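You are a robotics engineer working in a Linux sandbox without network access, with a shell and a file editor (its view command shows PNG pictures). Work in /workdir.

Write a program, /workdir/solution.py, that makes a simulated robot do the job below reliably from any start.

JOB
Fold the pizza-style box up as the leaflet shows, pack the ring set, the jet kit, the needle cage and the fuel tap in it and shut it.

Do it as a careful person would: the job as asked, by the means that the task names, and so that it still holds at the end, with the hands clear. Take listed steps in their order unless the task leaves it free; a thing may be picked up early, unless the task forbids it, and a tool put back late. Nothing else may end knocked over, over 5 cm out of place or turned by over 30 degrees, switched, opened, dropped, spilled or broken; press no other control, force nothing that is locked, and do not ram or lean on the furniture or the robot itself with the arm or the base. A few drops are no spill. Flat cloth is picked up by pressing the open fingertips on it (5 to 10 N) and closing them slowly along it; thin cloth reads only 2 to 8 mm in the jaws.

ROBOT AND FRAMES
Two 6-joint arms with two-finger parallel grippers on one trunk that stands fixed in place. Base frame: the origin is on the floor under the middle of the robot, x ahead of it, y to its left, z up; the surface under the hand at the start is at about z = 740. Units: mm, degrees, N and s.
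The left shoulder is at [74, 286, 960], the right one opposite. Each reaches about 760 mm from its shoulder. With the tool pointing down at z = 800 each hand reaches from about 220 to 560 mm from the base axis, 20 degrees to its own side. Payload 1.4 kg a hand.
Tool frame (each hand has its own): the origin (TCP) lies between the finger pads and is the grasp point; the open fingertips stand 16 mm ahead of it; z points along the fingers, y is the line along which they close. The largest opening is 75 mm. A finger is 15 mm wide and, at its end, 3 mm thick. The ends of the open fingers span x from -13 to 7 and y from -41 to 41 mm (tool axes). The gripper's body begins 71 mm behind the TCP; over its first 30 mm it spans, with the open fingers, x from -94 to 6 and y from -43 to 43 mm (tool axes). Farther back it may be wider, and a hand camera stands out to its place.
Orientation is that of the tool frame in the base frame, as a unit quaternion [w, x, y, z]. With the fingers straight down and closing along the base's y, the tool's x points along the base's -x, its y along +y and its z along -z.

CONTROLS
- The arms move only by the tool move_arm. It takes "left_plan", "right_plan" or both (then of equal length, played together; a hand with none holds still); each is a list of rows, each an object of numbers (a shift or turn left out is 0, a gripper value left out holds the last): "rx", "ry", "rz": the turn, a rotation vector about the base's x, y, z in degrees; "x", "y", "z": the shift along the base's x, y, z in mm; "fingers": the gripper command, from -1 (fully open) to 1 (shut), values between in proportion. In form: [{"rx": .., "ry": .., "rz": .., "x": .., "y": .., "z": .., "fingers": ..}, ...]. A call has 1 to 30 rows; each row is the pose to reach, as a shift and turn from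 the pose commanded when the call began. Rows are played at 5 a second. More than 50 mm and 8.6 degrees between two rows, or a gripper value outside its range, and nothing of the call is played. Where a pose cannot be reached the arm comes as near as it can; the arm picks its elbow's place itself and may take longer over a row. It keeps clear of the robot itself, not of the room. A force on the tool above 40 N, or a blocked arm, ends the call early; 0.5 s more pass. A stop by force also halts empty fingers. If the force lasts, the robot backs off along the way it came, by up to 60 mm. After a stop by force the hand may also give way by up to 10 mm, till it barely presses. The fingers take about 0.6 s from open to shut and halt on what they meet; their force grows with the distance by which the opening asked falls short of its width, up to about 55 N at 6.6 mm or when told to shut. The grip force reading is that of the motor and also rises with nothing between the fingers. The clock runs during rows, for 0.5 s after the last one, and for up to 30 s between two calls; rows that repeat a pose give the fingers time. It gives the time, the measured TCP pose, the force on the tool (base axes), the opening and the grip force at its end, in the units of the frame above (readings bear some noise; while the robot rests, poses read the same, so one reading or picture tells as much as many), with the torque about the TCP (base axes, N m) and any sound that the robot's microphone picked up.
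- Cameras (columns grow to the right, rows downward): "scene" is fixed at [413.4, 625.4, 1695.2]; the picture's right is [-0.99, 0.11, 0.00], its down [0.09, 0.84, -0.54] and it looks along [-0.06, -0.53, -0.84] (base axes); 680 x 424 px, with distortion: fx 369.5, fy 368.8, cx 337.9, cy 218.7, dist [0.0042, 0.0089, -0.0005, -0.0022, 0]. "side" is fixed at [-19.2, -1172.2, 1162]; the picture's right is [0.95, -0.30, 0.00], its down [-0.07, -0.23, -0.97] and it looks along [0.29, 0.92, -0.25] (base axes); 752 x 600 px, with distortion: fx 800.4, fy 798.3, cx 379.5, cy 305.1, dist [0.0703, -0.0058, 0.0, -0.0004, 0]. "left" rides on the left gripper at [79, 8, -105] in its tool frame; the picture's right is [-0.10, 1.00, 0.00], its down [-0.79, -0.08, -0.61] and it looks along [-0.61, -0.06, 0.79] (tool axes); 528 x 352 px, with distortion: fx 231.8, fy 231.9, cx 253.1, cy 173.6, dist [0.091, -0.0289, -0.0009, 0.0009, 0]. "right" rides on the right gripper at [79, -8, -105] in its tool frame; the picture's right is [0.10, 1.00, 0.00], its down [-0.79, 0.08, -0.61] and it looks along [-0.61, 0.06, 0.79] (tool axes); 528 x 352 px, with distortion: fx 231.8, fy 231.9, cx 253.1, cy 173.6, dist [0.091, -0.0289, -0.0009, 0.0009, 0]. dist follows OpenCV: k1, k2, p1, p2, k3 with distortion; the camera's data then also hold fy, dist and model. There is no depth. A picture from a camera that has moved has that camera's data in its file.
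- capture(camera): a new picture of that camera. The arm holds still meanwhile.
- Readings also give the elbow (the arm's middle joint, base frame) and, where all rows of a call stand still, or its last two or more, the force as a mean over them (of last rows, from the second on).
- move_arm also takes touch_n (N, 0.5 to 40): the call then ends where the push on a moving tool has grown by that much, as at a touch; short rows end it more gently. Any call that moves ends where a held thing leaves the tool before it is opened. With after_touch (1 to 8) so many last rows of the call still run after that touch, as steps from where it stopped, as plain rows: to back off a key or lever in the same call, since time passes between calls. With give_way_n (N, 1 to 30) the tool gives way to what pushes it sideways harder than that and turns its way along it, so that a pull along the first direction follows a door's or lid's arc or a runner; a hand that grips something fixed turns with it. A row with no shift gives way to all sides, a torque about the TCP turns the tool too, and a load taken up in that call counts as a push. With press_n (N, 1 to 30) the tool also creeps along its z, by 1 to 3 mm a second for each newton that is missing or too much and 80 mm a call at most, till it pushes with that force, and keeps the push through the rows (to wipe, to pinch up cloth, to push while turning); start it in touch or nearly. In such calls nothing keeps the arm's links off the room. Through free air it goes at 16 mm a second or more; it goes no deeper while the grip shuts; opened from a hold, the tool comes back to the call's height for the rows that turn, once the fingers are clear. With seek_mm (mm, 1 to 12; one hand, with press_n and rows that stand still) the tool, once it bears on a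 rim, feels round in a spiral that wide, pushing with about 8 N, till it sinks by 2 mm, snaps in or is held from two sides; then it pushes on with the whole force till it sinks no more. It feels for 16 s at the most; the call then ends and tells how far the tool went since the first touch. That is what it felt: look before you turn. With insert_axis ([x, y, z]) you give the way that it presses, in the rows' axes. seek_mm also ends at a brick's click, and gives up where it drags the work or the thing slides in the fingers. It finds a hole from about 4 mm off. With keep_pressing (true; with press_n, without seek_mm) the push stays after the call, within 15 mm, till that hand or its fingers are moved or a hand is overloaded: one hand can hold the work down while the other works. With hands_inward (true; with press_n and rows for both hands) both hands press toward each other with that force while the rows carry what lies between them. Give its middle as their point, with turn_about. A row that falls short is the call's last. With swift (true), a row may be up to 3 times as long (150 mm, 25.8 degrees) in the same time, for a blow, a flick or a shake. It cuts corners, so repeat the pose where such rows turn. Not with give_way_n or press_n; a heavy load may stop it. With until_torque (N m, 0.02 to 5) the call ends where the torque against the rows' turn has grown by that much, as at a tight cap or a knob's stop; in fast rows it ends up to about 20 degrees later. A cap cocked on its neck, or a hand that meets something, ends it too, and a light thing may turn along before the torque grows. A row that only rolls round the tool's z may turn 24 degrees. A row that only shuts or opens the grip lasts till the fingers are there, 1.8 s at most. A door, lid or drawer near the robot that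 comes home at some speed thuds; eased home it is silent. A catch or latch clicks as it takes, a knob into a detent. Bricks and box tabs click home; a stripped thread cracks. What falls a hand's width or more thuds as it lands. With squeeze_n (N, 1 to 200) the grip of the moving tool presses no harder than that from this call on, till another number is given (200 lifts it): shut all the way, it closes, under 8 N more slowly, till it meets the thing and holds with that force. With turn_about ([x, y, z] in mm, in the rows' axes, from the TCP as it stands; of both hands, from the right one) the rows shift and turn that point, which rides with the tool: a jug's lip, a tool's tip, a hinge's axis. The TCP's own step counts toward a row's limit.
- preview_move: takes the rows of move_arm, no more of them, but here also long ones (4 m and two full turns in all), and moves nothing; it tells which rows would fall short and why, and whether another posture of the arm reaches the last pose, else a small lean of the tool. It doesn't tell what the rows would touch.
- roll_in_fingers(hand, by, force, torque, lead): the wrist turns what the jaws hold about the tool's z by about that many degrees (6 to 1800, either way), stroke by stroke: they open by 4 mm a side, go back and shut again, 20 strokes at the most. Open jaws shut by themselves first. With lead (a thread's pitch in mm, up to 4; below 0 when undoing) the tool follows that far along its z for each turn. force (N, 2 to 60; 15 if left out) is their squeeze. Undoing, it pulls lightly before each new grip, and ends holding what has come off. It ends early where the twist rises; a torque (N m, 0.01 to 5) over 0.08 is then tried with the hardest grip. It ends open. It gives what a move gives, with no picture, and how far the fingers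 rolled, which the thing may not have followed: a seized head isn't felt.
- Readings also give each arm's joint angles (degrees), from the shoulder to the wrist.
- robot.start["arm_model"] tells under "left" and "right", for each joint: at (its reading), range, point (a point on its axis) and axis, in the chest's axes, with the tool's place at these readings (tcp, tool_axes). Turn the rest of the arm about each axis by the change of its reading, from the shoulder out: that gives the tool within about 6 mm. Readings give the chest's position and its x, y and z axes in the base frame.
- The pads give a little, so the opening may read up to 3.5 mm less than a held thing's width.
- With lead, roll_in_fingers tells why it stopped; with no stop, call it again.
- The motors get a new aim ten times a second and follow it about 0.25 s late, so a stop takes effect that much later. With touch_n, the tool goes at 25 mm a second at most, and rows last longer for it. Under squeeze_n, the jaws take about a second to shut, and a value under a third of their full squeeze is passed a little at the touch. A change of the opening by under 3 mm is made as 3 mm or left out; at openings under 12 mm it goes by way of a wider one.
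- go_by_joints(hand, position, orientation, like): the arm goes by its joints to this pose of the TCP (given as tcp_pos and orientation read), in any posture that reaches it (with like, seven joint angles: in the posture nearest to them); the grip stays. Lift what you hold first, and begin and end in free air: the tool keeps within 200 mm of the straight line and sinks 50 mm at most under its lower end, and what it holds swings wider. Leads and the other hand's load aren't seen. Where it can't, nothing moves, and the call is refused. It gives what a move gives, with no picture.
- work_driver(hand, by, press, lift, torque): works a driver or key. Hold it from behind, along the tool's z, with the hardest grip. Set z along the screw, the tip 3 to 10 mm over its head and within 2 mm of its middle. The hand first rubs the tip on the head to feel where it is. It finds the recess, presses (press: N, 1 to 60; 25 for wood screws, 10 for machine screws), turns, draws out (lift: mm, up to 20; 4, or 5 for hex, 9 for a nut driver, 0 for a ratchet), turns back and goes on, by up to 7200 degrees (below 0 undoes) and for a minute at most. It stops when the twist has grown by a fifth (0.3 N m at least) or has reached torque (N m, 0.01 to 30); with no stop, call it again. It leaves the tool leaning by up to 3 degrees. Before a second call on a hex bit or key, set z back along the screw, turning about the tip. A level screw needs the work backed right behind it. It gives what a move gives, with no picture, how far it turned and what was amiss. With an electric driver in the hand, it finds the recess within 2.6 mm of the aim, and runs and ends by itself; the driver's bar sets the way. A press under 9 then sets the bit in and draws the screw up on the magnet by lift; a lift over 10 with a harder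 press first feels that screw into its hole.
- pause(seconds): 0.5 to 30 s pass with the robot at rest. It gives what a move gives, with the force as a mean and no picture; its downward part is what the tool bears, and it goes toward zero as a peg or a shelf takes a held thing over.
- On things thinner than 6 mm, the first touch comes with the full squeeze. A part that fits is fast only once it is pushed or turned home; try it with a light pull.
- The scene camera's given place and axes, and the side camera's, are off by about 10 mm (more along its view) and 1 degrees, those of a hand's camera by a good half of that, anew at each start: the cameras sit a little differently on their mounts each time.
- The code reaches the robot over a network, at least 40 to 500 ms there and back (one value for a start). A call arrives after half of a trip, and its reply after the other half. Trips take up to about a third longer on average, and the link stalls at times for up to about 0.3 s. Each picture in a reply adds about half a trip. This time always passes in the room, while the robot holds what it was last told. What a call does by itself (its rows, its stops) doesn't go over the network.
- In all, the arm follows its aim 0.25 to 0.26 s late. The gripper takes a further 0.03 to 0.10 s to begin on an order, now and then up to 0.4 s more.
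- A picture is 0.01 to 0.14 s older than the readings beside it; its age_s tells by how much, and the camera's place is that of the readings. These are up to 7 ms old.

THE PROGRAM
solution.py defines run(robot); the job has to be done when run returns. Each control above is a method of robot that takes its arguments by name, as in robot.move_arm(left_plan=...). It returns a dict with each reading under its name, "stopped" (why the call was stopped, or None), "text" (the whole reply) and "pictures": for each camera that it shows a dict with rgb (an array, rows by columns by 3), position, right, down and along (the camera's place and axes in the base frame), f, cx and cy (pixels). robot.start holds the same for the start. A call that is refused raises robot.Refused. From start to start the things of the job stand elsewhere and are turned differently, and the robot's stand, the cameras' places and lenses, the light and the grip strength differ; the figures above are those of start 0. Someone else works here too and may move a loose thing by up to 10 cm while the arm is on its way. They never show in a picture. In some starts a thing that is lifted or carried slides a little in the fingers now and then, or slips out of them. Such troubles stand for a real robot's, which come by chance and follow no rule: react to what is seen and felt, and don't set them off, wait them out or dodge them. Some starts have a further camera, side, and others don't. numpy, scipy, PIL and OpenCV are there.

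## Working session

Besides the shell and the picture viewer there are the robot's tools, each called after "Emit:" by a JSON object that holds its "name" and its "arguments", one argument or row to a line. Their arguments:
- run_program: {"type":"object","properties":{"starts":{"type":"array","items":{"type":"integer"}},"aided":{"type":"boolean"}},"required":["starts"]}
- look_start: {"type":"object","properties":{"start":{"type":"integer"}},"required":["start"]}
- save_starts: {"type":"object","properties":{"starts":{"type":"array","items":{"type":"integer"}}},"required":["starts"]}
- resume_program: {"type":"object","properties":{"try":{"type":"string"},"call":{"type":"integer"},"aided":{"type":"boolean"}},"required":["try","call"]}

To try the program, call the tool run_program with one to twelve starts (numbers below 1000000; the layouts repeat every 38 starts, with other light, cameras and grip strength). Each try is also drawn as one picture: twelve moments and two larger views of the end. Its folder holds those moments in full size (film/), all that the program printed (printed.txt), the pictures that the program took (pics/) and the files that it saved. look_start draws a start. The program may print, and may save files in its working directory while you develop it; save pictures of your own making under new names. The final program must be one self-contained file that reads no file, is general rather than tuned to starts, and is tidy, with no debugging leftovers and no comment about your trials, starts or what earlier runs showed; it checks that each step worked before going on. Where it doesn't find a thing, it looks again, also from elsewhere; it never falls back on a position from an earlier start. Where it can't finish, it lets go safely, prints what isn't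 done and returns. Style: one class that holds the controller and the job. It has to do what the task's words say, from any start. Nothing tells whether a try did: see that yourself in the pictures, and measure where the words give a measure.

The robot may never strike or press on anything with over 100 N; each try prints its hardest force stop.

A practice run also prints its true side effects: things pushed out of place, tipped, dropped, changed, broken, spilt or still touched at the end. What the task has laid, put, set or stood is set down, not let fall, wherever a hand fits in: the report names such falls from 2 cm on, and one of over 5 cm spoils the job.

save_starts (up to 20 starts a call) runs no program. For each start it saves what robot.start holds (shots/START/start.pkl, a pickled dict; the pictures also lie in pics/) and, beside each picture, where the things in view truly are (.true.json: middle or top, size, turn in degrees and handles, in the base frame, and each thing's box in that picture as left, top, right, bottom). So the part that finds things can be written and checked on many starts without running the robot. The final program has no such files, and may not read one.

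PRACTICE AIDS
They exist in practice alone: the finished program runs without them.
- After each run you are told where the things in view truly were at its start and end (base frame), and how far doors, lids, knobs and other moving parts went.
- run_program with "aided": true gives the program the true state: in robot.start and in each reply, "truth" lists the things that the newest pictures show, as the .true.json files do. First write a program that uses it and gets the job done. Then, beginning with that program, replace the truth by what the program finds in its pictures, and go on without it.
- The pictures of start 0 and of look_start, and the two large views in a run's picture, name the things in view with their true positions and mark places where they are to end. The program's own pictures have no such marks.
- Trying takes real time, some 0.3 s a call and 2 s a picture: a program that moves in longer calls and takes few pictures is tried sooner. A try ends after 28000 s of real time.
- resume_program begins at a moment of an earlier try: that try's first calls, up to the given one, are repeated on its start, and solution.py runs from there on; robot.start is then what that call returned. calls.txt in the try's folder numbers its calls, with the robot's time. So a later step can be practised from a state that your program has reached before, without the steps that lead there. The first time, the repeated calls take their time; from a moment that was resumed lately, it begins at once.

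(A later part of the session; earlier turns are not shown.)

```bash
cd /workdir && cat src/a_model.py src/f_consts.py src/b_vision.py
```

```text
"""Folds a pizza-style box from its flat blank, packs four small parts in it and shuts it.

Lengths are in mm, angles in degrees, forces in N. The box frame has its origin on the table under
the middle of the box's floor, X to the box's right, Y toward its lid and Z up.
"""
from itertools import product

import cv2
import numpy as np
from scipy.spatial.distance import cdist
from scipy.spatial.transform import Rotation


def vec(*values):
    return np.array(values, float)


def unit(v):
    return v / np.linalg.norm(v, axis=-1, keepdims=True)


def sin(a):
    return np.sin(np.radians(a))


def cos(a):
    return np.cos(np.radians(a))


def atan(y, x):
    return np.degrees(np.arctan2(y, x))


def rx(a):
    return np.array([[1, 0, 0], [0, cos(a), -sin(a)], [0, sin(a), cos(a)]])


def ry(a):
    return np.array([[cos(a), 0, sin(a)], [0, 1, 0], [-sin(a), 0, cos(a)]])


def rz(a):
    return np.array([[cos(a), -sin(a), 0], [sin(a), cos(a), 0], [0, 0, 1]])


def turn(v):
    """The matrix of a rotation vector."""
    return Rotation.from_rotvec(v, degrees=True).as_matrix()


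def turn_of(R):
    return Rotation.from_matrix(R).as_rotvec(degrees=True)


# ---------------------------------------------------------------- the robot

TABLE = 740.0
UP = vec(0, 0, 1)
DOWN = np.diag([-1.0, 1.0, -1.0])
HANDS = ("left", "right")
SIDE = {"left": 1, "right": -1}
OTHER = {"left": "right", "right": "left"}
UPPER_ARM, FOREARM, FOREARM_BEND, WRIST, TOOL = 264.0, 252.3, 13.77, 73.7, vec(44.4, 0, 166.6)
LIMITS = np.array([[-148, 173], [-88, 118], [2, 175], [-88, 88], [2, 178], [-118, 118]], float)
FRICTION = vec(0.38, 0.45, 0.85, 0.9, 0.77, 0.76)   # how far each joint trails its command, unloaded
SAG = vec(0, -0.12, -0.18, -0.12, 0, 0)
SLACK = vec(0.165, 0.08, 0, 0, 0, 0)                # how far each link trails its joint's reading
STIFFNESS = vec(62, 62, 62, 10, 10, 6)              # N m / rad
CROSSBAR = vec(-75, -420, 770), vec(170, 420, 835)
OPEN, TIP = 75.0, 16.3

# A finger in slices: tool z, least tool x, thickness. Its face at tool x = 6 is flat.
FINGER = np.array([(16.3, -4.6, 3), (10, -11, 4), (-4, -22, 6), (-20, -34, 11.5), (-40, -58, 20), (-62, -94, 24)])
HOUSING = np.array([[(-94, -45, -101), (6, 45, -71)], [(62, -30, -135), (102, 30, -95)], [(-76, -32, -175), (-12, 32, -101)],
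                    [(6, -15, -135), (62, 15, -105)]], float)
BALLS = np.array([(0, 0, 0, 12), (-15, 30, -45, 30), (-15, -30, -45, 30), (-62, 0, -80, 48), (-20, 0, -85, 45),
                  (85, 0, -112, 30), (35, 0, -125, 20), (-44, 0, -130, 38), (-44, 0, -167, 42)], float)


def forward(hand, q):
    """The tool's place and axes, and each joint's place and axis."""
    s = SIDE[hand]
    foot, R = vec(60, 300 * s, 960), rz(-s * q[0])
    shoulder, level = foot + 20 * R[:, 0], R[:, 1]
    elbow = shoulder + UPPER_ARM * (R @ ry(q[1]))[:, 2]
    wrist = elbow + FOREARM * (R @ ry(q[1] + q[2] - FOREARM_BEND))[:, 2]
    R = R @ ry(q[1] + q[2] + q[3])
    knuckle, across = wrist + WRIST * R[:, 2], -s * R[:, 0]
    R = R @ rx(s * (90 - q[4])) @ rz(-s * q[5])
    return (knuckle + R @ TOOL, R, np.array([foot, shoulder, elbow, wrist, knuckle, knuckle]),
            np.array([-s * UP, level, level, level, across, -s * R[:, 2]]))


def inverse(hand, p, R):
    """The joint angles for a tool pose, and the room that they leave to the joints' ends."""
    s = SIDE[hand]
    d = p - R @ TOOL - vec(60, 300 * s, 960)
    yaw = atan(d[1], d[0])
    M = rz(-yaw) @ R
    swing, pitch = -atan(M[1, 2], np.hypot(M[0, 2], M[2, 2])), atan(M[0, 2], M[2, 2]) % 360
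    M = (ry(pitch) @ rx(swing)).T @ M
    a, b = np.hypot(d[0], d[1]) - 20 - WRIST * sin(pitch), d[2] - WRIST * cos(pitch)
    bend = np.degrees(np.arccos(np.clip((a * a + b * b - UPPER_ARM ** 2 - FOREARM ** 2) / (2 * UPPER_ARM * FOREARM), -1, 1)))
    q2, q3 = atan(a, b) - atan(FOREARM * sin(bend), UPPER_ARM + FOREARM * cos(bend)), bend + FOREARM_BEND
    q = vec(-s * yaw, q2, q3, pitch - q2 - q3, 90 - s * swing, -s * atan(M[1, 0], M[0, 0]))
    stretch = (bend - 20) / 2 - max(0, np.hypot(a, b) - UPPER_ARM - FOREARM)
    return q, min((q - LIMITS[:, 0]).min(), (LIMITS[:, 1] - q).min(), stretch)


def hand_points(width):
    """Points on the hand's surface in the tool frame; the first eight are the fingertips' corners."""
    pts = [(x, s * (width / 2 + t), z) for z, least, thick in FINGER for s in (-1, 1)
           for x, t in ((6, 0), (6, thick), (least, 0), (least, min(thick, 8)))]
    return np.array(pts + [corner for block in HOUSING for corner in product(*block.T)])


def fingertip(R, way, width=0.0, finger=0, deep=False):
    """The corner of the fingertips (of finger -1 or 1; if deep, of their last 20 mm) that lies farthest along a way."""
    corners = hand_points(width)[{-1: slice(0, 4), 0: slice(0, 24 if deep else 8), 1: slice(4, 8)}[finger]]
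    reach = corners @ R.T @ way
    weight = np.exp(2 * (reach - reach.max()))
    return weight @ corners / weight.sum()


def balls(hand, q):
    """Centres and radii of balls that cover the hand and the forearm."""
    p, R, joints, _ = forward(hand, q)
    return np.vstack([BALLS[:, :3] @ R.T + p, np.linspace(joints[3], joints[2], 6)]), np.r_[BALLS[:, 3], [40] * 6]


def gap_between(a, b):
    return (np.linalg.norm(a[0][:, None] - b[0], axis=2) - a[1][:, None] - b[1]).min()


def box_distance(points, low, high):
    """Signed distance of points from an upright block."""
    d = np.maximum(low - points, points - high)
    return np.linalg.norm(np.maximum(d, 0), axis=-1) + np.minimum(d.max(-1), 0)


def hand_distance(points, width):
    """About how far points in the tool frame lie from the hand's surface."""
    x, y, z = points[:, 0], abs(points[:, 1]) - width / 2, points[:, 2]
    least, thick = (np.interp(-z, -FINGER[:, 0], FINGER[:, i]) for i in (1, 2))
    thick = thick - np.maximum(thick - 8, 0) * np.clip((6 - x) / (6 - least), 0, 1)
    fingers = np.max([x - 6, (least - x) * 0.7, -y, y - thick, z - TIP, -71 - z], 0)
    return np.minimum(fingers, box_distance(points[:, None], HOUSING[:, 0], HOUSING[:, 1]).min(1))


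# ---------------------------------------------------------------- the blank

def mirrored(outline):
    return [(-x, y) for x, y in outline[::-1]]


def symmetric(half):
    return half + mirrored(half)


CARD = 3.0
WALL = [(86.5, -88.3), (136, -88.3), (136, 88.3), (86.5, 88.3)]
FRONT_EAR = [(89.3, -88.3), (89.3, -146.7), (123, -146.7), (133.5, -128), (133.5, -88.3)]
BACK_EAR = [(89.3, 88.3), (133.5, 88.3), (133.5, 124), (123, 143), (89.3, 143)]
WING = [(82, 144), (91, 146.7), (100, 153), (110, 166), (122.5, 188), (122.5, 288.5), (82, 305)]
SLOT = [(29, -86.8), (66, -86.8), (66, -82.6), (29, -82.6)]
SLOTS = SLOT, mirrored(SLOT)
# name: the panel that it hangs on, the middle and the axis of its crease, its outline when flat
PANELS = {
    "floor": (None, (0, 0), (1, 0), symmetric([(86.5, -91.6), (86.5, 91.6)])),
    "left side": ("floor", (-86.5, 0), (0, 1), mirrored(WALL)),
    "right side": ("floor", (86.5, 0), (0, -1), WALL),
    "left front ear": ("left side", (-111.4, -88.3), (-1, 0), mirrored(FRONT_EAR)),
    "right front ear": ("right side", (111.4, -88.3), (-1, 0), FRONT_EAR),
    "left back ear": ("left side", (-111.4, 88.3), (1, 0), mirrored(BACK_EAR)),
    "right back ear": ("right side", (111.4, 88.3), (1, 0), BACK_EAR),
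    "front wall": ("floor", (0, -91.6), (-1, 0), symmetric([(88, -140.6), (88, -91.6)])),
    "wall top": ("front wall", (0, -140.6), (-1, 0), symmetric([(84, -147.4), (84, -140.6)])),
    "inner wall": ("wall top", (0, -147.4), (-1, 0),
                   symmetric([(30.5, -193), (32, -195.8), (63, -195.8), (64.5, -193), (81, -193), (84, -147.4)])),
    "back wall": ("floor", (0, 91.6), (1, 0), symmetric([(88, 91.6), (88, 140.5)])),
    "lid": ("back wall", (0, 140.5), (1, 0), symmetric([(82, 140.5), (82, 313)])),
    "left lid wing": ("lid", (-82, 238), (0, 1), mirrored(WING)),
    "right lid wing": ("lid", (82, 238), (0, -1), WING),
    "lid flap": ("lid", (0, 313), (1, 0), symmetric([(78, 313), (66, 352.5)])),
}
NAMES = list(PANELS)
CREASES = NAMES[1:]
OUTLINES = [np.array(panel[3], float) for panel in PANELS.values()]
LOW = np.array([(*outline.min(0), 0) for outline in OUTLINES])
HIGH = np.array([(*outline.max(0), CARD) for outline in OUTLINES])


def frames(angles):
    """Each panel's axes and shift in the box frame, for these angles of the creases."""
    axes, shifts = [np.eye(3)], [np.zeros(3)]
    for name, R in zip(CREASES, turn([vec(*PANELS[name][2], 0) * angles.get(name, 0) for name in CREASES])):
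        c, i = vec(*PANELS[name][1], CARD / 2), NAMES.index(PANELS[name][0])
        axes.append(axes[i] @ R)
        shifts.append(shifts[i] + axes[i] @ (c - R @ c))
    return np.array(axes), np.array(shifts)


def crease(name, angles):
    """A crease's middle, its axis, the way that its panel lies when flat and the way that it rises."""
    parent, middle, axis, _ = PANELS[name]
    R, shift = (part[NAMES.index(parent)] for part in frames(angles))
    along, up = R @ vec(*axis, 0), R[:, 2]
    return R @ vec(*middle, CARD / 2) + shift, along, np.cross(up, along), up


def lineage(name):
    return [name] + lineage(PANELS[name][0]) if name in CREASES else []


CARRIED_BY = np.array([[c in lineage(name) for c in CREASES] for name in NAMES])


HOLD, PRESS = 13.0, 21.0
# Per panel: the width of a strip before it and how far that leads, its length, and the places along the crease where it may be taken.
STRADDLE = {**dict.fromkeys(("left side", "right side"), (0, 0, 49.5, (-60, -30, 0, 30, 60))), "wall top": (6.8, 0, 45.6, (-20, 0, 20)),
            "front wall": (8, 40, 49, (-20, -10, 0, 10, 20)), "lid flap": (0, 0, 39.5, (-35, 0, 35)),
            **dict.fromkeys(("left lid wing", "right lid wing"), (0, 0, 40.5, (-30, 0, 30)))}

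# ---------------------------------------------------------------- pictures

CAMERA_AXES = {h: turn(turn_of(np.array([[-0.098 * s, 0.995, 0], [-0.786, -0.077 * s, -0.613], [-0.61, -0.06 * s, 0.79]]).T))
               for h, s in SIDE.items()}
FINGER_OUTLINE = np.array([(6, 23, -48.5), (6, 20, -40), (6, 15.8, -30.4), (6, 10.7, -18.3), (6, 7.8, -11), (6, 6.1, -3.2),
                           (6, 3, 15.5), (6, 0, 16.3), (-4.6, 0, 16.3), (-11, 0, 10.2), (-22, 0, -3.8), (-33, 0, -22)])


def project(pic, points, R, c):
    """Pixels of points for a camera with the axes R at c."""
    local = (points - c) @ R
    x, y = (local[..., i] / np.maximum(local[..., 2], 1e-3) for i in (0, 1))
    k1, k2, p1, p2, _ = pic["dist"]
    r2 = np.minimum(x * x + y * y, 2.6)
    g = 1 + k1 * r2 + k2 * r2 * r2
    return np.stack([(x * g + 2 * p1 * x * y + p2 * (r2 + 2 * x * x)) * pic["f"] + pic["cx"],
                     (y * g + p1 * (r2 + 2 * y * y) + 2 * p2 * x * y) * pic["fy"] + pic["cy"]], -1)


def sample(image, pixels):
    flat = pixels.reshape(len(pixels), -1, 2).astype(np.float32)
    values = cv2.remap(image, flat[..., 0], flat[..., 1], cv2.INTER_LINEAR, borderMode=cv2.BORDER_REPLICATE)
    return values.reshape(*pixels.shape[:-1], *image.shape[2:])


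def peaks(values, at, span):
    """Place and height of each row's best peak, with a liking for the middle."""
    rows, best = np.arange(len(values)), np.argmax(values * np.exp(-0.5 * (at / span) ** 2), 1)
    j = np.clip(best, 1, len(at) - 2)
    a, b, c = values[rows, j - 1], values[rows, j], values[rows, j + 1]
    shift = np.clip(0.5 * (a - c) / np.minimum(a - 2 * b + c, -1e-6), -1, 1)
    return at[j] + (at[1] - at[0]) * shift, np.where((j == best) & (b >= a) & (b >= c), b, 0)


def inside(outline, points):
    a, b = np.asarray(outline, float), np.roll(outline, -1, 0)
    x, y = points[:, :1], points[:, 1:2]
    with np.errstate(all="ignore"):
        crossed = x < a[:, 0] + (y - a[:, 1]) * (b[:, 0] - a[:, 0]) / (b[:, 1] - a[:, 1])
    return (((a[:, 1] > y) != (b[:, 1] > y)) & crossed).sum(1) % 2 == 1


def cast(axes, shifts, c, points):
    """The first panel (or -1) on each ray from c, and its distance as a share of the point's."""
    share, hit = np.full(len(points), np.inf), np.full(len(points), -1)
    for i, (R, shift) in enumerate(zip(axes, shifts)):
        eye, ray = (c - shift) @ R, (points - c) @ R
        with np.errstate(all="ignore"):
            s = (CARD * (eye[2] > CARD / 2) - eye[2]) / ray[:, 2]
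            at = eye[:2] + ray[:, :2] * s[:, None]
            near = np.flatnonzero((s > 0) & (s < share) & (at > LOW[i, :2]).all(1) & (at < HIGH[i, :2]).all(1))
        near = near[inside(OUTLINES[i], at[near])]
        for slot in SLOTS if i == 0 else ():
            near = near[~inside(slot, at[near])]
        share[near], hit[near] = s[near], i
    return hit, share


def edge_samples():
    """Points along the blank's cut edges and creases: panel, place, direction, whether on a crease."""
    rows = []
    for i, outline in [*enumerate(OUTLINES), *((0, np.array(slot[::-1], float)) for slot in SLOTS)]:
        for a, b in zip(outline, np.roll(outline, -1, 0)):
            length = np.linalg.norm(b - a)
            n = int((length - 2) / 5)
            rows += [(i, *(a + unit(b - a) * (1.5 + (k + 0.5) / n * (length - 3))), *unit(b - a), 0) for k in range(n)]
    for name in CREASES:
        _, middle, axis, outline = PANELS[name]
        ends = [(vec(*p) - middle) @ axis for p in outline if abs((vec(*p) - middle) @ (-axis[1], axis[0])) < 0.1]
        if name not in ("wall top", "inner wall"):
            rows += [(NAMES.index(name), *(middle + vec(*axis) * s), *axis, 1) for s in np.arange(min(ends) + 7, max(ends) - 6, 9)]
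    rows = np.array(rows)
    return rows[:, 0].astype(int), rows[:, 1:3], rows[:, 3:5], rows[:, 5] > 0


EDGE_PANEL, EDGE_AT, EDGE_WAY, EDGE_IS_CREASE = edge_samples()


def camera_mount(pic, hand, width):
    """A hand camera's axes and place in the tool frame, from the fingers' outline, and the share that fits."""
    light = cv2.GaussianBlur(np.log(pic["rgb"].astype(np.float32).max(2) + 20), (0, 0), 0.7)
    rows = []
    for s in (-1, 1):
        outline = FINGER_OUTLINE[2:-1] * (1, s, 1) + (0, s * width / 2, 0)
        for a, b in zip(outline, outline[1:]):
            n = max(3, int(np.linalg.norm(b - a) / 2))
            rows += [(*(a + (b - a) * (k + 0.5) / n), *unit(b - a), s) for k in range(n)]
    points, ways, signs = np.split(np.array(rows), [3, 6], 1)

    def pose(x):
        return turn(x[3:]) @ CAMERA_AXES[hand], vec(79, 8 * SIDE[hand], -105) + x[:3]

    def seen(x):
        u = project(pic, points, *pose(x))
        return u, unit(project(pic, points + ways, *pose(x)) - u)[:, ::-1] * (-1, 1) * signs

    grid = [np.r_[CAMERA_AXES[hand] @ d, 0, 0, 0] for d in product(*[np.arange(-12, 13, step) for step in (1.5, 1.5, 4)])]
    u, normal = np.array([project(pic, points, *pose(x)) for x in grid]), seen(np.zeros(6))[1]
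    x = grid[np.argmax(np.minimum(sample(light, u + 2 * normal) - sample(light, u - 2 * normal), 0.4).sum(1))]
    prior = np.diag(vec(6, 6, 6, 0.3, 0.3, 0.3) ** -2)
    for span in (4, 3, 2):
        (u, normal), at = seen(x), np.arange(-span - 1, span + 1.1, 0.5)
        profile = np.exp(sample(light, u[:, None] + normal[:, None] * at[:, None]))
        offset, height = peaks(profile[:, 4:] - profile[:, :-4], at[2:-2], span)
        found = u + normal * offset[:, None]
        for _ in range(3):
            miss, *nudged = (((project(pic, points, *pose(x + e)) - found) * normal).sum(1)[height > 6]
                             for e in np.vstack([np.zeros(6), np.eye(6) * 0.05]))
            J, weight = (np.array(nudged) - miss).T / 0.05, 2 / (1 + (miss / 0.7) ** 2)
            x = x - np.linalg.solve(J.T @ (J * weight[:, None]) + prior, J.T @ (weight * miss) + prior @ x)
    return pose(x), (abs(miss) < 0.8).sum() / len(points)


def own_hand_mask(pic, mount, width):
    """Where a hand camera sees its own fingers and gripper."""
    mask = np.zeros(pic["rgb"].shape[:2], np.uint8)
    shapes = [np.vstack([(6, 24, -70), FINGER_OUTLINE, (-58, 0, -40), (6, 0, -70)]) * (1, s, 1) + (0, s * width / 2, 0) for s in (-1, 1)]
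    shapes.append(np.array([(6, s * y, z) for s in (-1, 1) for y, z in ((66, -66), (66, -85), (60, -100))[::s]]))
    for shape in shapes:
        cv2.fillPoly(mask, [project(pic, shape, *mount).astype(np.int32)], 1)
    mask[315:, 60:470] = 1
    return cv2.dilate(mask, np.ones((7, 7), np.uint8))
```

```bash
cd /workdir && cat src/c_control.py src/d_look.py
```

```text
# ---------------------------------------------------------------- the controller and the job

# What is estimated: the box's pose, each arm's joint and place errors, the fixed cameras' errors, the creases' angles.
BOX, PLACE = np.arange(6), np.array([0, 1, 5])
ERRORS = {"left": np.arange(6, 15), "right": np.arange(15, 24), "scene": np.arange(24, 30), "side": np.arange(30, 36)}
ANGLE = {name: 36 + i for i, name in enumerate(CREASES)}
DOUBT = np.r_[30, 30, 0.3, 0.05, 0.05, 8, np.tile([1.2, 1.5, 1.5, 2.5, 2.5, 2.5, 2, 2, 2], 2),
              np.tile([10, 10, 10, 1, 1, 1], 2), np.full(len(CREASES), 0.2)]


class Unfinished(Exception):
    """A step of the job could not be done."""


class BoxPacker:
    def __init__(self, robot):
        self.robot, self.reply = robot, robot.start
        self.state, self.cov = np.zeros(len(DOUBT)), np.diag(DOUBT ** 2)
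        self.state[2] = TABLE
        self.mount = {h: (CAMERA_AXES[h], vec(79, 8 * SIDE[h], -105)) for h in HANDS}
        self.sent = {h: self.reading(h) for h in HANDS}     # the pose last commanded
        self.aim = {h: self.joints(h) for h in HANDS}       # the joint readings last aimed at
        self.way = {h: np.zeros(6) for h in HANDS}          # the way each joint last went
        self.load = {h: np.zeros(6) for h in HANDS}         # the push last asked for, and its place in the tool frame
        self.adrift = dict.fromkeys(HANDS, 0.0)             # the variance that a stop has left in the commanded joints
        self.holder = None
        self.leaflet = None
        self.parts = []

    # ------------------------------------------------------------ where things are

    def reading(self, hand):
        w, x, y, z = self.reply[hand + "_orientation"]
        return vec(*self.reply[hand + "_tcp_pos"]), Rotation.from_quat([x, y, z, w]).as_matrix()

    def joints(self, hand):
        return inverse(hand, *self.reading(hand))[0]

    def width(self, hand):
        return self.reply[hand + "_width"]

    def box(self):
        return self.state[:3].copy(), rz(self.state[5]) @ ry(self.state[4]) @ rx(self.state[3])

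    def angles(self):
        return {name: self.state[i] for name, i in ANGLE.items()}

    def arm(self, hand, q=None):
        """Like forward, but where the arm truly is when its joints read q."""
        error = self.state[ERRORS[hand]]
        p, R, places, axes = forward(hand, (self.joints(hand) - SLACK * self.way[hand] if q is None else q) + error[:6])
        return p + error[6:], R, places + error[6:], axes

    def pose(self, hand, q=None):
        """The tool's true pose in the box frame."""
        (origin, axes), (p, R) = self.box(), self.arm(hand, q)[:2]
        return (p - origin) @ axes, axes.T @ R

    def solve(self, hand, p, R):
        """The joint readings for a true pose in the box frame, and their room."""
        (origin, axes), error = self.box(), self.state[ERRORS[hand]]
        q = inverse(hand, origin + axes @ p - error[6:], axes @ R)
        return q[0] - error[:6], q[1]

    def doubt(self, indices, spread):
        self.cov[indices, indices] += np.square(spread)

    def expect(self, name, angle, spread):
        """Forgets what was known about a crease's angle."""
        i = ANGLE[name]
        self.state[i], self.cov[i], self.cov[:, i] = angle, 0, 0
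        self.cov[i, i] = spread ** 2

    # ------------------------------------------------------------ moving

    def give(self, hand, q, load):
        """How far the joints yield to a push (box frame) at a place on the tool."""
        p, R, places, axes = forward(hand, q)
        return np.degrees(np.cross(axes, p + R @ load[3:] - places) @ (self.box()[1] @ load[:3]) / 1000 / STIFFNESS)

    def commands(self, hand, path, loads, rows):
        """The poses to command so that the soft joints, with their friction and the load, follow a path."""
        poses, last, way = [], self.joints(hand) - SLACK * self.way[hand], np.zeros(6)
        for i in range(rows):
            q, load = path[min(i, len(path) - 1)], loads[min(i, len(loads) - 1)]
            moves = abs(q - last) > 0.05
            way, last = np.where(moves, np.sign(q - last), way), np.where(moves, q, last)
            places, give = forward(hand, q)[2], self.give(hand, q, load)
            burden = 0.022 * np.linalg.norm((places[3] + places[4] - 2 * places[1])[:2]) / 2 - give[1]
            command = q + SAG + (FRICTION + SLACK + vec(0, 0.1, 0, 0, 0, 0) * abs(burden)) * way + give
            poses.append(forward(hand, np.clip(command, LIMITS[:, 0] + 0.5, LIMITS[:, 1] - 0.5))[:2])
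        self.aim[hand], self.load[hand], self.way[hand] = q, load, np.where(way != 0, way, self.way[hand])
        return poses

    def play(self, paths, widths={}, loads={}, rest=1, free=False, **options):
        """Plays paths of joint readings with their openings and loads; False if the robot cut them short."""
        rows, start = max(map(len, paths.values())) + rest, {h: self.joints(h) for h in paths}
        poses = {h: [self.sent[h]] + self.commands(h, path, np.atleast_2d(loads.get(h, self.load[h])), rows)
                 for h, path in paths.items()}
        steps = []
        for i in range(rows):
            moves = {h: (*P[i], P[i + 1][0] - P[i][0], turn_of(P[i + 1][1] @ P[i][1].T)) for h, P in poses.items()}
            n = 1 + int(max(max(np.linalg.norm(shift) / 49, np.linalg.norm(rot) / 8.5) for _, _, shift, rot in moves.values()))
            steps += [(i, {h: (p + shift * k / n, turn(rot * k / n) @ R) for h, (p, R, shift, rot) in moves.items()})
                      for k in range(1, n + 1)]
        whole = True
        while steps and whole:
            part, steps, plans = steps[:30], steps[30:], {}
            for h in paths:
                (p0, R0), plans[h + "_plan"] = self.sent[h], []
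                for i, step in part:
                    row = dict(zip(("x", "y", "z", "rx", "ry", "rz"), np.r_[step[h][0] - p0, turn_of(step[h][1] @ R0.T)].tolist()))
                    if widths.get(h) is not None:
                        row["fingers"] = float(np.clip(1 - 2 * np.take(widths[h], i, mode="clip") / OPEN, -1, 1))
                    plans[h + "_plan"].append(row)
                self.sent[h] = part[-1][1][h]
            self.reply = self.robot.move_arm(**plans, **options)
            for h in HANDS:
                if self.reply["stopped"] or any(key.startswith(h + " hand out of reach") for key in self.reply):
                    self.sent[h], self.aim[h], self.adrift[h], whole = self.reading(h), self.joints(h), 4.0, False
                    self.load[h] = np.zeros(6)
        for h in paths:
            moved = np.minimum(abs(self.joints(h) - start[h]), 30)
            self.doubt(ERRORS[h][:6], np.sqrt(0.003 * moved + 0.0001 * moved ** 2) + np.minimum(moved, 0.3) * vec(2, 2, 2, 4, 4, 4) / 10)
            if free and whole and rest and self.adrift[h] > 0.01:
                gain = self.adrift[h] / (self.adrift[h] + 0.05 + 0.1 * (moved.max() > 12))
                short = (self.aim[h] + SLACK * self.way[h] - self.joints(h)) * (moved > 0.1)
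                self.sent[h] = forward(h, inverse(h, *self.sent[h])[0] - gain * short)[:2]
                self.adrift[h] *= 1 - gain
        return whole

    def follow(self, hand, poses, width=None, load=None, **options):
        """Moves one hand through poses in the box frame."""
        return self.play({hand: [self.solve(hand, *pose)[0] for pose in poses]}, {hand: width},
                         {} if load is None else {hand: load}, **options)

    def steer(self, hand, poses, widths, loads, ends):
        """Like follow, but in parts that end at these rows; each part makes up for the lag that the last one left."""
        offset = np.zeros(3)
        for a, b in zip((0, *ends), (*ends, len(poses))):
            self.follow(hand, [(p + offset, R) for p, R in poses[a:b]], widths[a:b], loads[a:b])
            offset = np.clip(offset + 0.7 * (poses[b - 1][0] - self.pose(hand)[0]), -10, 10)

    def line(self, start, end, step=30):
        (p0, R0), (p, R) = start, end
        rot = turn_of(R @ R0.T)
        n = 1 + int(max(np.linalg.norm(p - p0), 5 * np.linalg.norm(rot)) / step)
        return [(p0 + (p - p0) * k / n, turn(rot * k / n) @ R0) for k in range(1, n + 1)]

    def go(self, hand, p, R, width=None, load=None, step=30, **options):
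        return self.follow(hand, self.line(self.pose(hand, self.aim[hand]), (p, R), step), width, load, **options)

    def nearest(self, hand, p, R):
        """Joint readings that put the tool at p, leaning it outward from R as far as that needs."""
        q = self.solve(hand, p, R)[0]
        level = self.box()[1].T @ forward(hand, q)[3][1]
        tries = [self.solve(hand, p, turn(-level * lean) @ R) for lean in range(0, 61, 4)]
        return next((q for q, room in tries if room > 2), max(tries, key=lambda t: t[1])[0])

    # ------------------------------------------------------------ keeping clear

    def obstacles(self, angles={}, touched=()):
        """The raised panels, with these angles changed: axes, shifts, bounds, rim points, and which may be touched."""
        axes, shifts = frames({**self.angles(), **angles})
        rims = np.einsum("nij,nj->ni", axes[EDGE_PANEL], np.c_[EDGE_AT, np.full(len(EDGE_AT), CARD / 2)]) + shifts[EDGE_PANEL]
        raised, touched = np.isin(range(len(NAMES)), EDGE_PANEL[rims[:, 2] > 6]), np.isin(NAMES, touched)
        return (axes[raised], shifts[raised], LOW[raised], HIGH[raised], touched[raised],
                rims[raised[EDGE_PANEL]], touched[EDGE_PANEL][raised[EDGE_PANEL]])

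    def clearance(self, hand, q, width, obstacles):
        """The room round a hand to the table, the box and what stands near; the fingers' ends need less."""
        (origin, box), (p, R) = self.box(), self.pose(hand, q)
        axes, shifts, low, high, touched, rims, rim_touched = obstacles
        own = hand_points(width)
        points, rims = own @ R.T + p, (rims - p) @ R
        room = (points[8:, 2] + np.interp(own[8:, 2], (-20, 10), (0, 12))).min()
        if len(rims):
            gaps = box_distance(np.einsum("pni,pij->pnj", points - shifts[:, None], axes), low[:, None], high[:, None])
            for gap, z, touch in ((gaps, own[:, 2], touched[:, None]), (hand_distance(rims, width) - CARD / 2, rims[:, 2], rim_touched)):
                room = min(room, (gap + np.where(touch, np.interp(z, (-45, -15), (3, 25)), np.interp(z, (-30, 10), (-4, 0)))).min())
        centres, radii = balls(hand, q)
        room = min(room, (box_distance(centres, *CROSSBAR) - radii).min() - 12)
        if self.leaflet is not None:
            foot, leaning, size = self.leaflet
            room = min(room, (box_distance((centres - foot) @ leaning, *size) - radii).min() - 5)
        return room

    def rate(self, hand, poses, widths, obstacles):
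        """How well a hand can take these poses: the least of its margins, counted up to what is ample, and its joints."""
        path, worst = [], 12
        for pose in poses:
            q, room = self.solve(hand, *pose)
            path.append(q)
            worst = min(worst, room * 1.5 - 3)
            if worst <= 0:
                return worst, path
        for i, q in enumerate(path):
            worst = worst > 0 and min(worst, self.clearance(hand, q, np.take(widths, i, mode="clip"), obstacles[min(i, len(obstacles) - 1)]))
        return worst, path

    def route(self, hand, goal, height):
        """Joint path up to a height, across and down to the goal."""
        ends = []
        for q in (self.aim[hand], goal):
            p, R = self.pose(hand, q)
            n = int(np.ceil(max(0, height - p[2]) / 35))
            ends.append([q] + [self.nearest(hand, p + UP * (height - p[2]) * k / n, R) for k in range(1, n + 1)])
        a, b = ends[0][-1], ends[1][-1]
        (p0, R0), (p1, R1) = forward(hand, a)[:2], forward(hand, b)[:2]
        n = 1 + int(max(np.linalg.norm(p1 - p0) / 42, np.linalg.norm(turn_of(R1 @ R0.T)) / 7.5, abs(b - a).max() / 8))
        across = list(np.linspace(a, b, n + 1)[1:])
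        return ends[0][1:] + across + ends[1][-2::-1], across[:-1]

    def park(self, hand):
        origin, axes = self.box()
        place = vec(300, 400 * SIDE[hand], TABLE + 190)
        self.travel(hand, self.nearest(hand, (place - origin) @ axes, axes.T @ ry(-15) @ DOWN), rest=0, alone=True)

    def travel(self, hand, goal, width=None, rest=2, alone=False, later=()):
        """Brings a hand to these joint readings over everything in the way, first parking the other hand if it is near."""
        if self.holder == hand:
            self.holder = None
        other, opening = OTHER[hand], self.width(hand) if width is None else width
        near = np.linalg.norm(self.pose(hand, goal)[0] - self.pose(hand)[0]) < 80 and abs(goal - self.aim[hand]).max() < 30
        best, obstacles = None, self.obstacles()
        for height in (0,) * bool(near) + (85, 120, 170, 230, 290):
            path, across = self.route(hand, goal, height)
            room = min([25] + [self.clearance(hand, q, max(opening, self.width(hand)), obstacles) for q in across])
            if best is None or room > best[0]:
                best = room, path
            if room > 10:
                break
        path = best[1]
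        if not alone and self.holder is None and min(gap_between(balls(hand, q), balls(other, self.aim[other])) for q in [*path, *later]) < 45:
            self.park(other)
        widths = None if width is None else [self.width(hand)] * min(2, len(path) - 1) + [width]
        return self.play({hand: path}, {hand: widths}, {hand: np.zeros(6)}, rest=rest, free=True)

    # ------------------------------------------------------------ looking

    def capture(self, camera):
        return self.robot.capture(camera=camera)["pictures"][camera]

    def camera(self, name, pic):
        """A camera's true axes and place, and the axis and the pivot (none for a shift) of each of its errors."""
        if name in HANDS:
            p, R, places, axes = self.arm(name)
            return R @ self.mount[name][0], p + R @ self.mount[name][1], [*zip(axes, places), *((a, None) for a in np.eye(3))]
        error = self.state[ERRORS[name]]
        c, R = pic["position"] + error[:3], turn(turn_of(np.array([pic["right"], pic["down"], pic["along"]]).T))
        return turn(error[3:]) @ R, c, [(a, pivot) for pivot in (None, c) for a in np.eye(3)]

    def panels(self):
        """The panels' axes and shifts in the base frame."""
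        (origin, axes), (Rs, shifts) = self.box(), frames(self.angles())
        return axes @ Rs, origin + shifts @ axes.T

    def hidden(self, name, pic):
        """Where the hands and the arms stand in a picture."""
        R, c, _ = self.camera(name, pic)
        mask = own_hand_mask(pic, self.mount[name], self.width(name)) if name in HANDS else np.zeros(pic["rgb"].shape[:2], np.uint8)
        for hand in (h for h in HANDS if h != name):
            p, tool, places, _ = self.arm(hand)
            points = hand_points(self.width(hand)) @ tool.T + p
            cube = np.array(list(product((-45, 45), repeat=3)))
            for lump in (points[:48], points[48:], *(np.vstack([a + cube, b + cube]) for a, b in zip(places[1:4], places[2:5]))):
                lump = lump[((lump - c) @ R)[:, 2] > 15]
                if len(lump) > 2:
                    cv2.fillConvexPoly(mask, cv2.convexHull(project(pic, lump, R, c).clip(-3000, 3000).astype(np.int32)), 1)
        return cv2.dilate(mask, np.ones((3, 3), np.uint8)).astype(np.float32)

    def match_edges(self, name, pic, layers, span):
        """Seeks each edge that should show within span pixels of its place."""
        (R, c, _), (axes, shifts), (warmth, light, mask) = self.camera(name, pic), self.panels(), layers
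        Rs, ts, on_crease = axes[EDGE_PANEL], shifts[EDGE_PANEL], EDGE_IS_CREASE
        from_above = ((c - ts) * Rs[:, :, 2]).sum(1) > CARD / 2
        way = np.einsum("nij,nj->ni", Rs[:, :, :2], EDGE_WAY)
        outward = np.cross(way, Rs[:, :, 2])
        local = np.c_[EDGE_AT, CARD * from_above]
        points = np.einsum("nij,nj->ni", Rs, local) + ts
        u, depth = project(pic, points, R, c), (points - c) @ R
        along = unit(project(pic, points + way, R, c) - u + 1e-9)
        normal = along[:, ::-1] * (-1, 1)
        scale = ((project(pic, points + outward, R, c) - u) * normal).sum(1)
        normal, scale = normal * np.sign(scale)[:, None], abs(scale)
        due = (depth[:, 2] > 20) & (np.hypot(depth[:, 0], depth[:, 1]) < 1.5 * depth[:, 2]) & (scale > 0.12)
        due &= (u > 3).all(1) & (u < vec(*mask.shape[::-1]) - 4).all(1) & (sample(mask, u[:, None])[:, 0] < 0.5)
        due &= cast(axes, shifts, c, points - outward * 0.5)[1] > 0.985
        behind = cast(axes, shifts, c, points + outward * np.maximum(2.5, 2 / np.maximum(scale, 0.1))[:, None])[0]
        flat = np.r_[True, abs(self.state[36:]) < 12][EDGE_PANEL]
        due &= np.where(on_crease, flat & from_above & (span <= 8), behind < 0)
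        at = np.arange(-span - 1, span + 1.1, 0.5)
        pixels = u[:, None] + normal[:, None] * at[:, None]
        profile, covered = sample(warmth, pixels), sample(mask, pixels) > 0.5
        offset, height = peaks((profile[:, :-4] - profile[:, 4:]) * ~covered[:, 2:-2], at[2:-2], span)
        found = height > 12
        aside, groove = (normal * 3 * scale[:, None])[on_crease, None], 0
        for s in np.linspace(-4, 4, 5):
            line = pixels[on_crease, 2:-2] + (along * s * pic["f"] / depth[:, 2:])[on_crease, None]
            middle = (2 * sample(light, line) + sample(light, line + aside / 3) + sample(light, line - aside / 3)) / 4
            groove = groove + ((sample(light, line + aside) + sample(light, line - aside)) / 2 / (middle + 1) - 1) / 5
        offset[on_crease], height = peaks(groove, at[2:-2], span)
        found[on_crease] = (height > 0.02) & (height < 0.25) & ~covered[on_crease].any(1)
        keep = due & found
        return (EDGE_PANEL[keep], local[keep], (u + normal * offset[:, None])[keep], normal[keep],
                np.where(on_crease, 0.3, 1)[keep], np.bincount(EDGE_PANEL[due], minlength=len(NAMES)))

    def look(self, name, pic=None, spans=(20, 12, 7, 4, 3)):
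        """Fits the box's model to a picture, which corrects the box's pose, its angles and the camera's errors."""
        pic = pic or self.capture(name)
        rgb = cv2.GaussianBlur(pic["rgb"].astype(np.float32), (0, 0), 0.7)
        layers = 1.3 * rgb[..., 0] - rgb[..., 2], rgb[..., 0] + rgb[..., 1], self.hidden(name, pic)
        before, prior = self.state.copy(), np.linalg.inv(self.cov)
        for span in spans:
            panel, local, found, normal, trust, due = self.match_edges(name, pic, layers, span)
            for _ in range(3):
                (R, c, errors), (axes, shifts), (origin, box) = self.camera(name, pic), self.panels(), self.box()
                points = np.einsum("nij,nj->ni", axes[panel], local) + shifts[panel]
                u = project(pic, points, R, c)
                miss = ((u - found) * normal).sum(1)
                slope = np.stack([((project(pic, points + e / 10, R, c) - u) * normal).sum(1) * 10 for e in np.eye(3)], 1)

                def effect(axis, pivot):
                    return slope @ axis if pivot is None else np.radians((np.cross(axis, points - pivot) * slope).sum(1))

                J = np.zeros((len(miss), len(before)))
                J[:, ERRORS[name]] = -np.array([effect(*error) for error in errors]).T
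                J[:, BOX] = np.c_[slope, np.array([effect(axis, origin) for axis in (box[:, 0], box[:, 1], UP)]).T]
                for i, (_, middle, axis, _) in enumerate(list(PANELS.values())[1:]):
                    J[:, 36 + i] = CARRIED_BY[panel, i] * effect(axes[i + 1] @ (*axis, 0), axes[i + 1] @ (*middle, CARD / 2) + shifts[i + 1])
                weight = trust / (1 + (miss * 5 / span) ** 2) / max(1.2, span / 3) ** 2
                information = J.T @ (J * weight[:, None]) + prior
                self.state = self.state - np.linalg.solve(information, J.T @ (weight * miss) + prior @ (self.state - before))
        self.cov = np.linalg.inv((information + information.T) / 2)
        return np.bincount(panel[abs(miss) < 1.2], minlength=len(NAMES)), due

    def calibrate(self, hand):
        pic = self.capture(hand)
        mount, share = camera_mount(pic, hand, self.width(hand))
        if share > 0.6:
            self.mount[hand] = mount
        self.look(hand, pic)
        return share > 0.6
```

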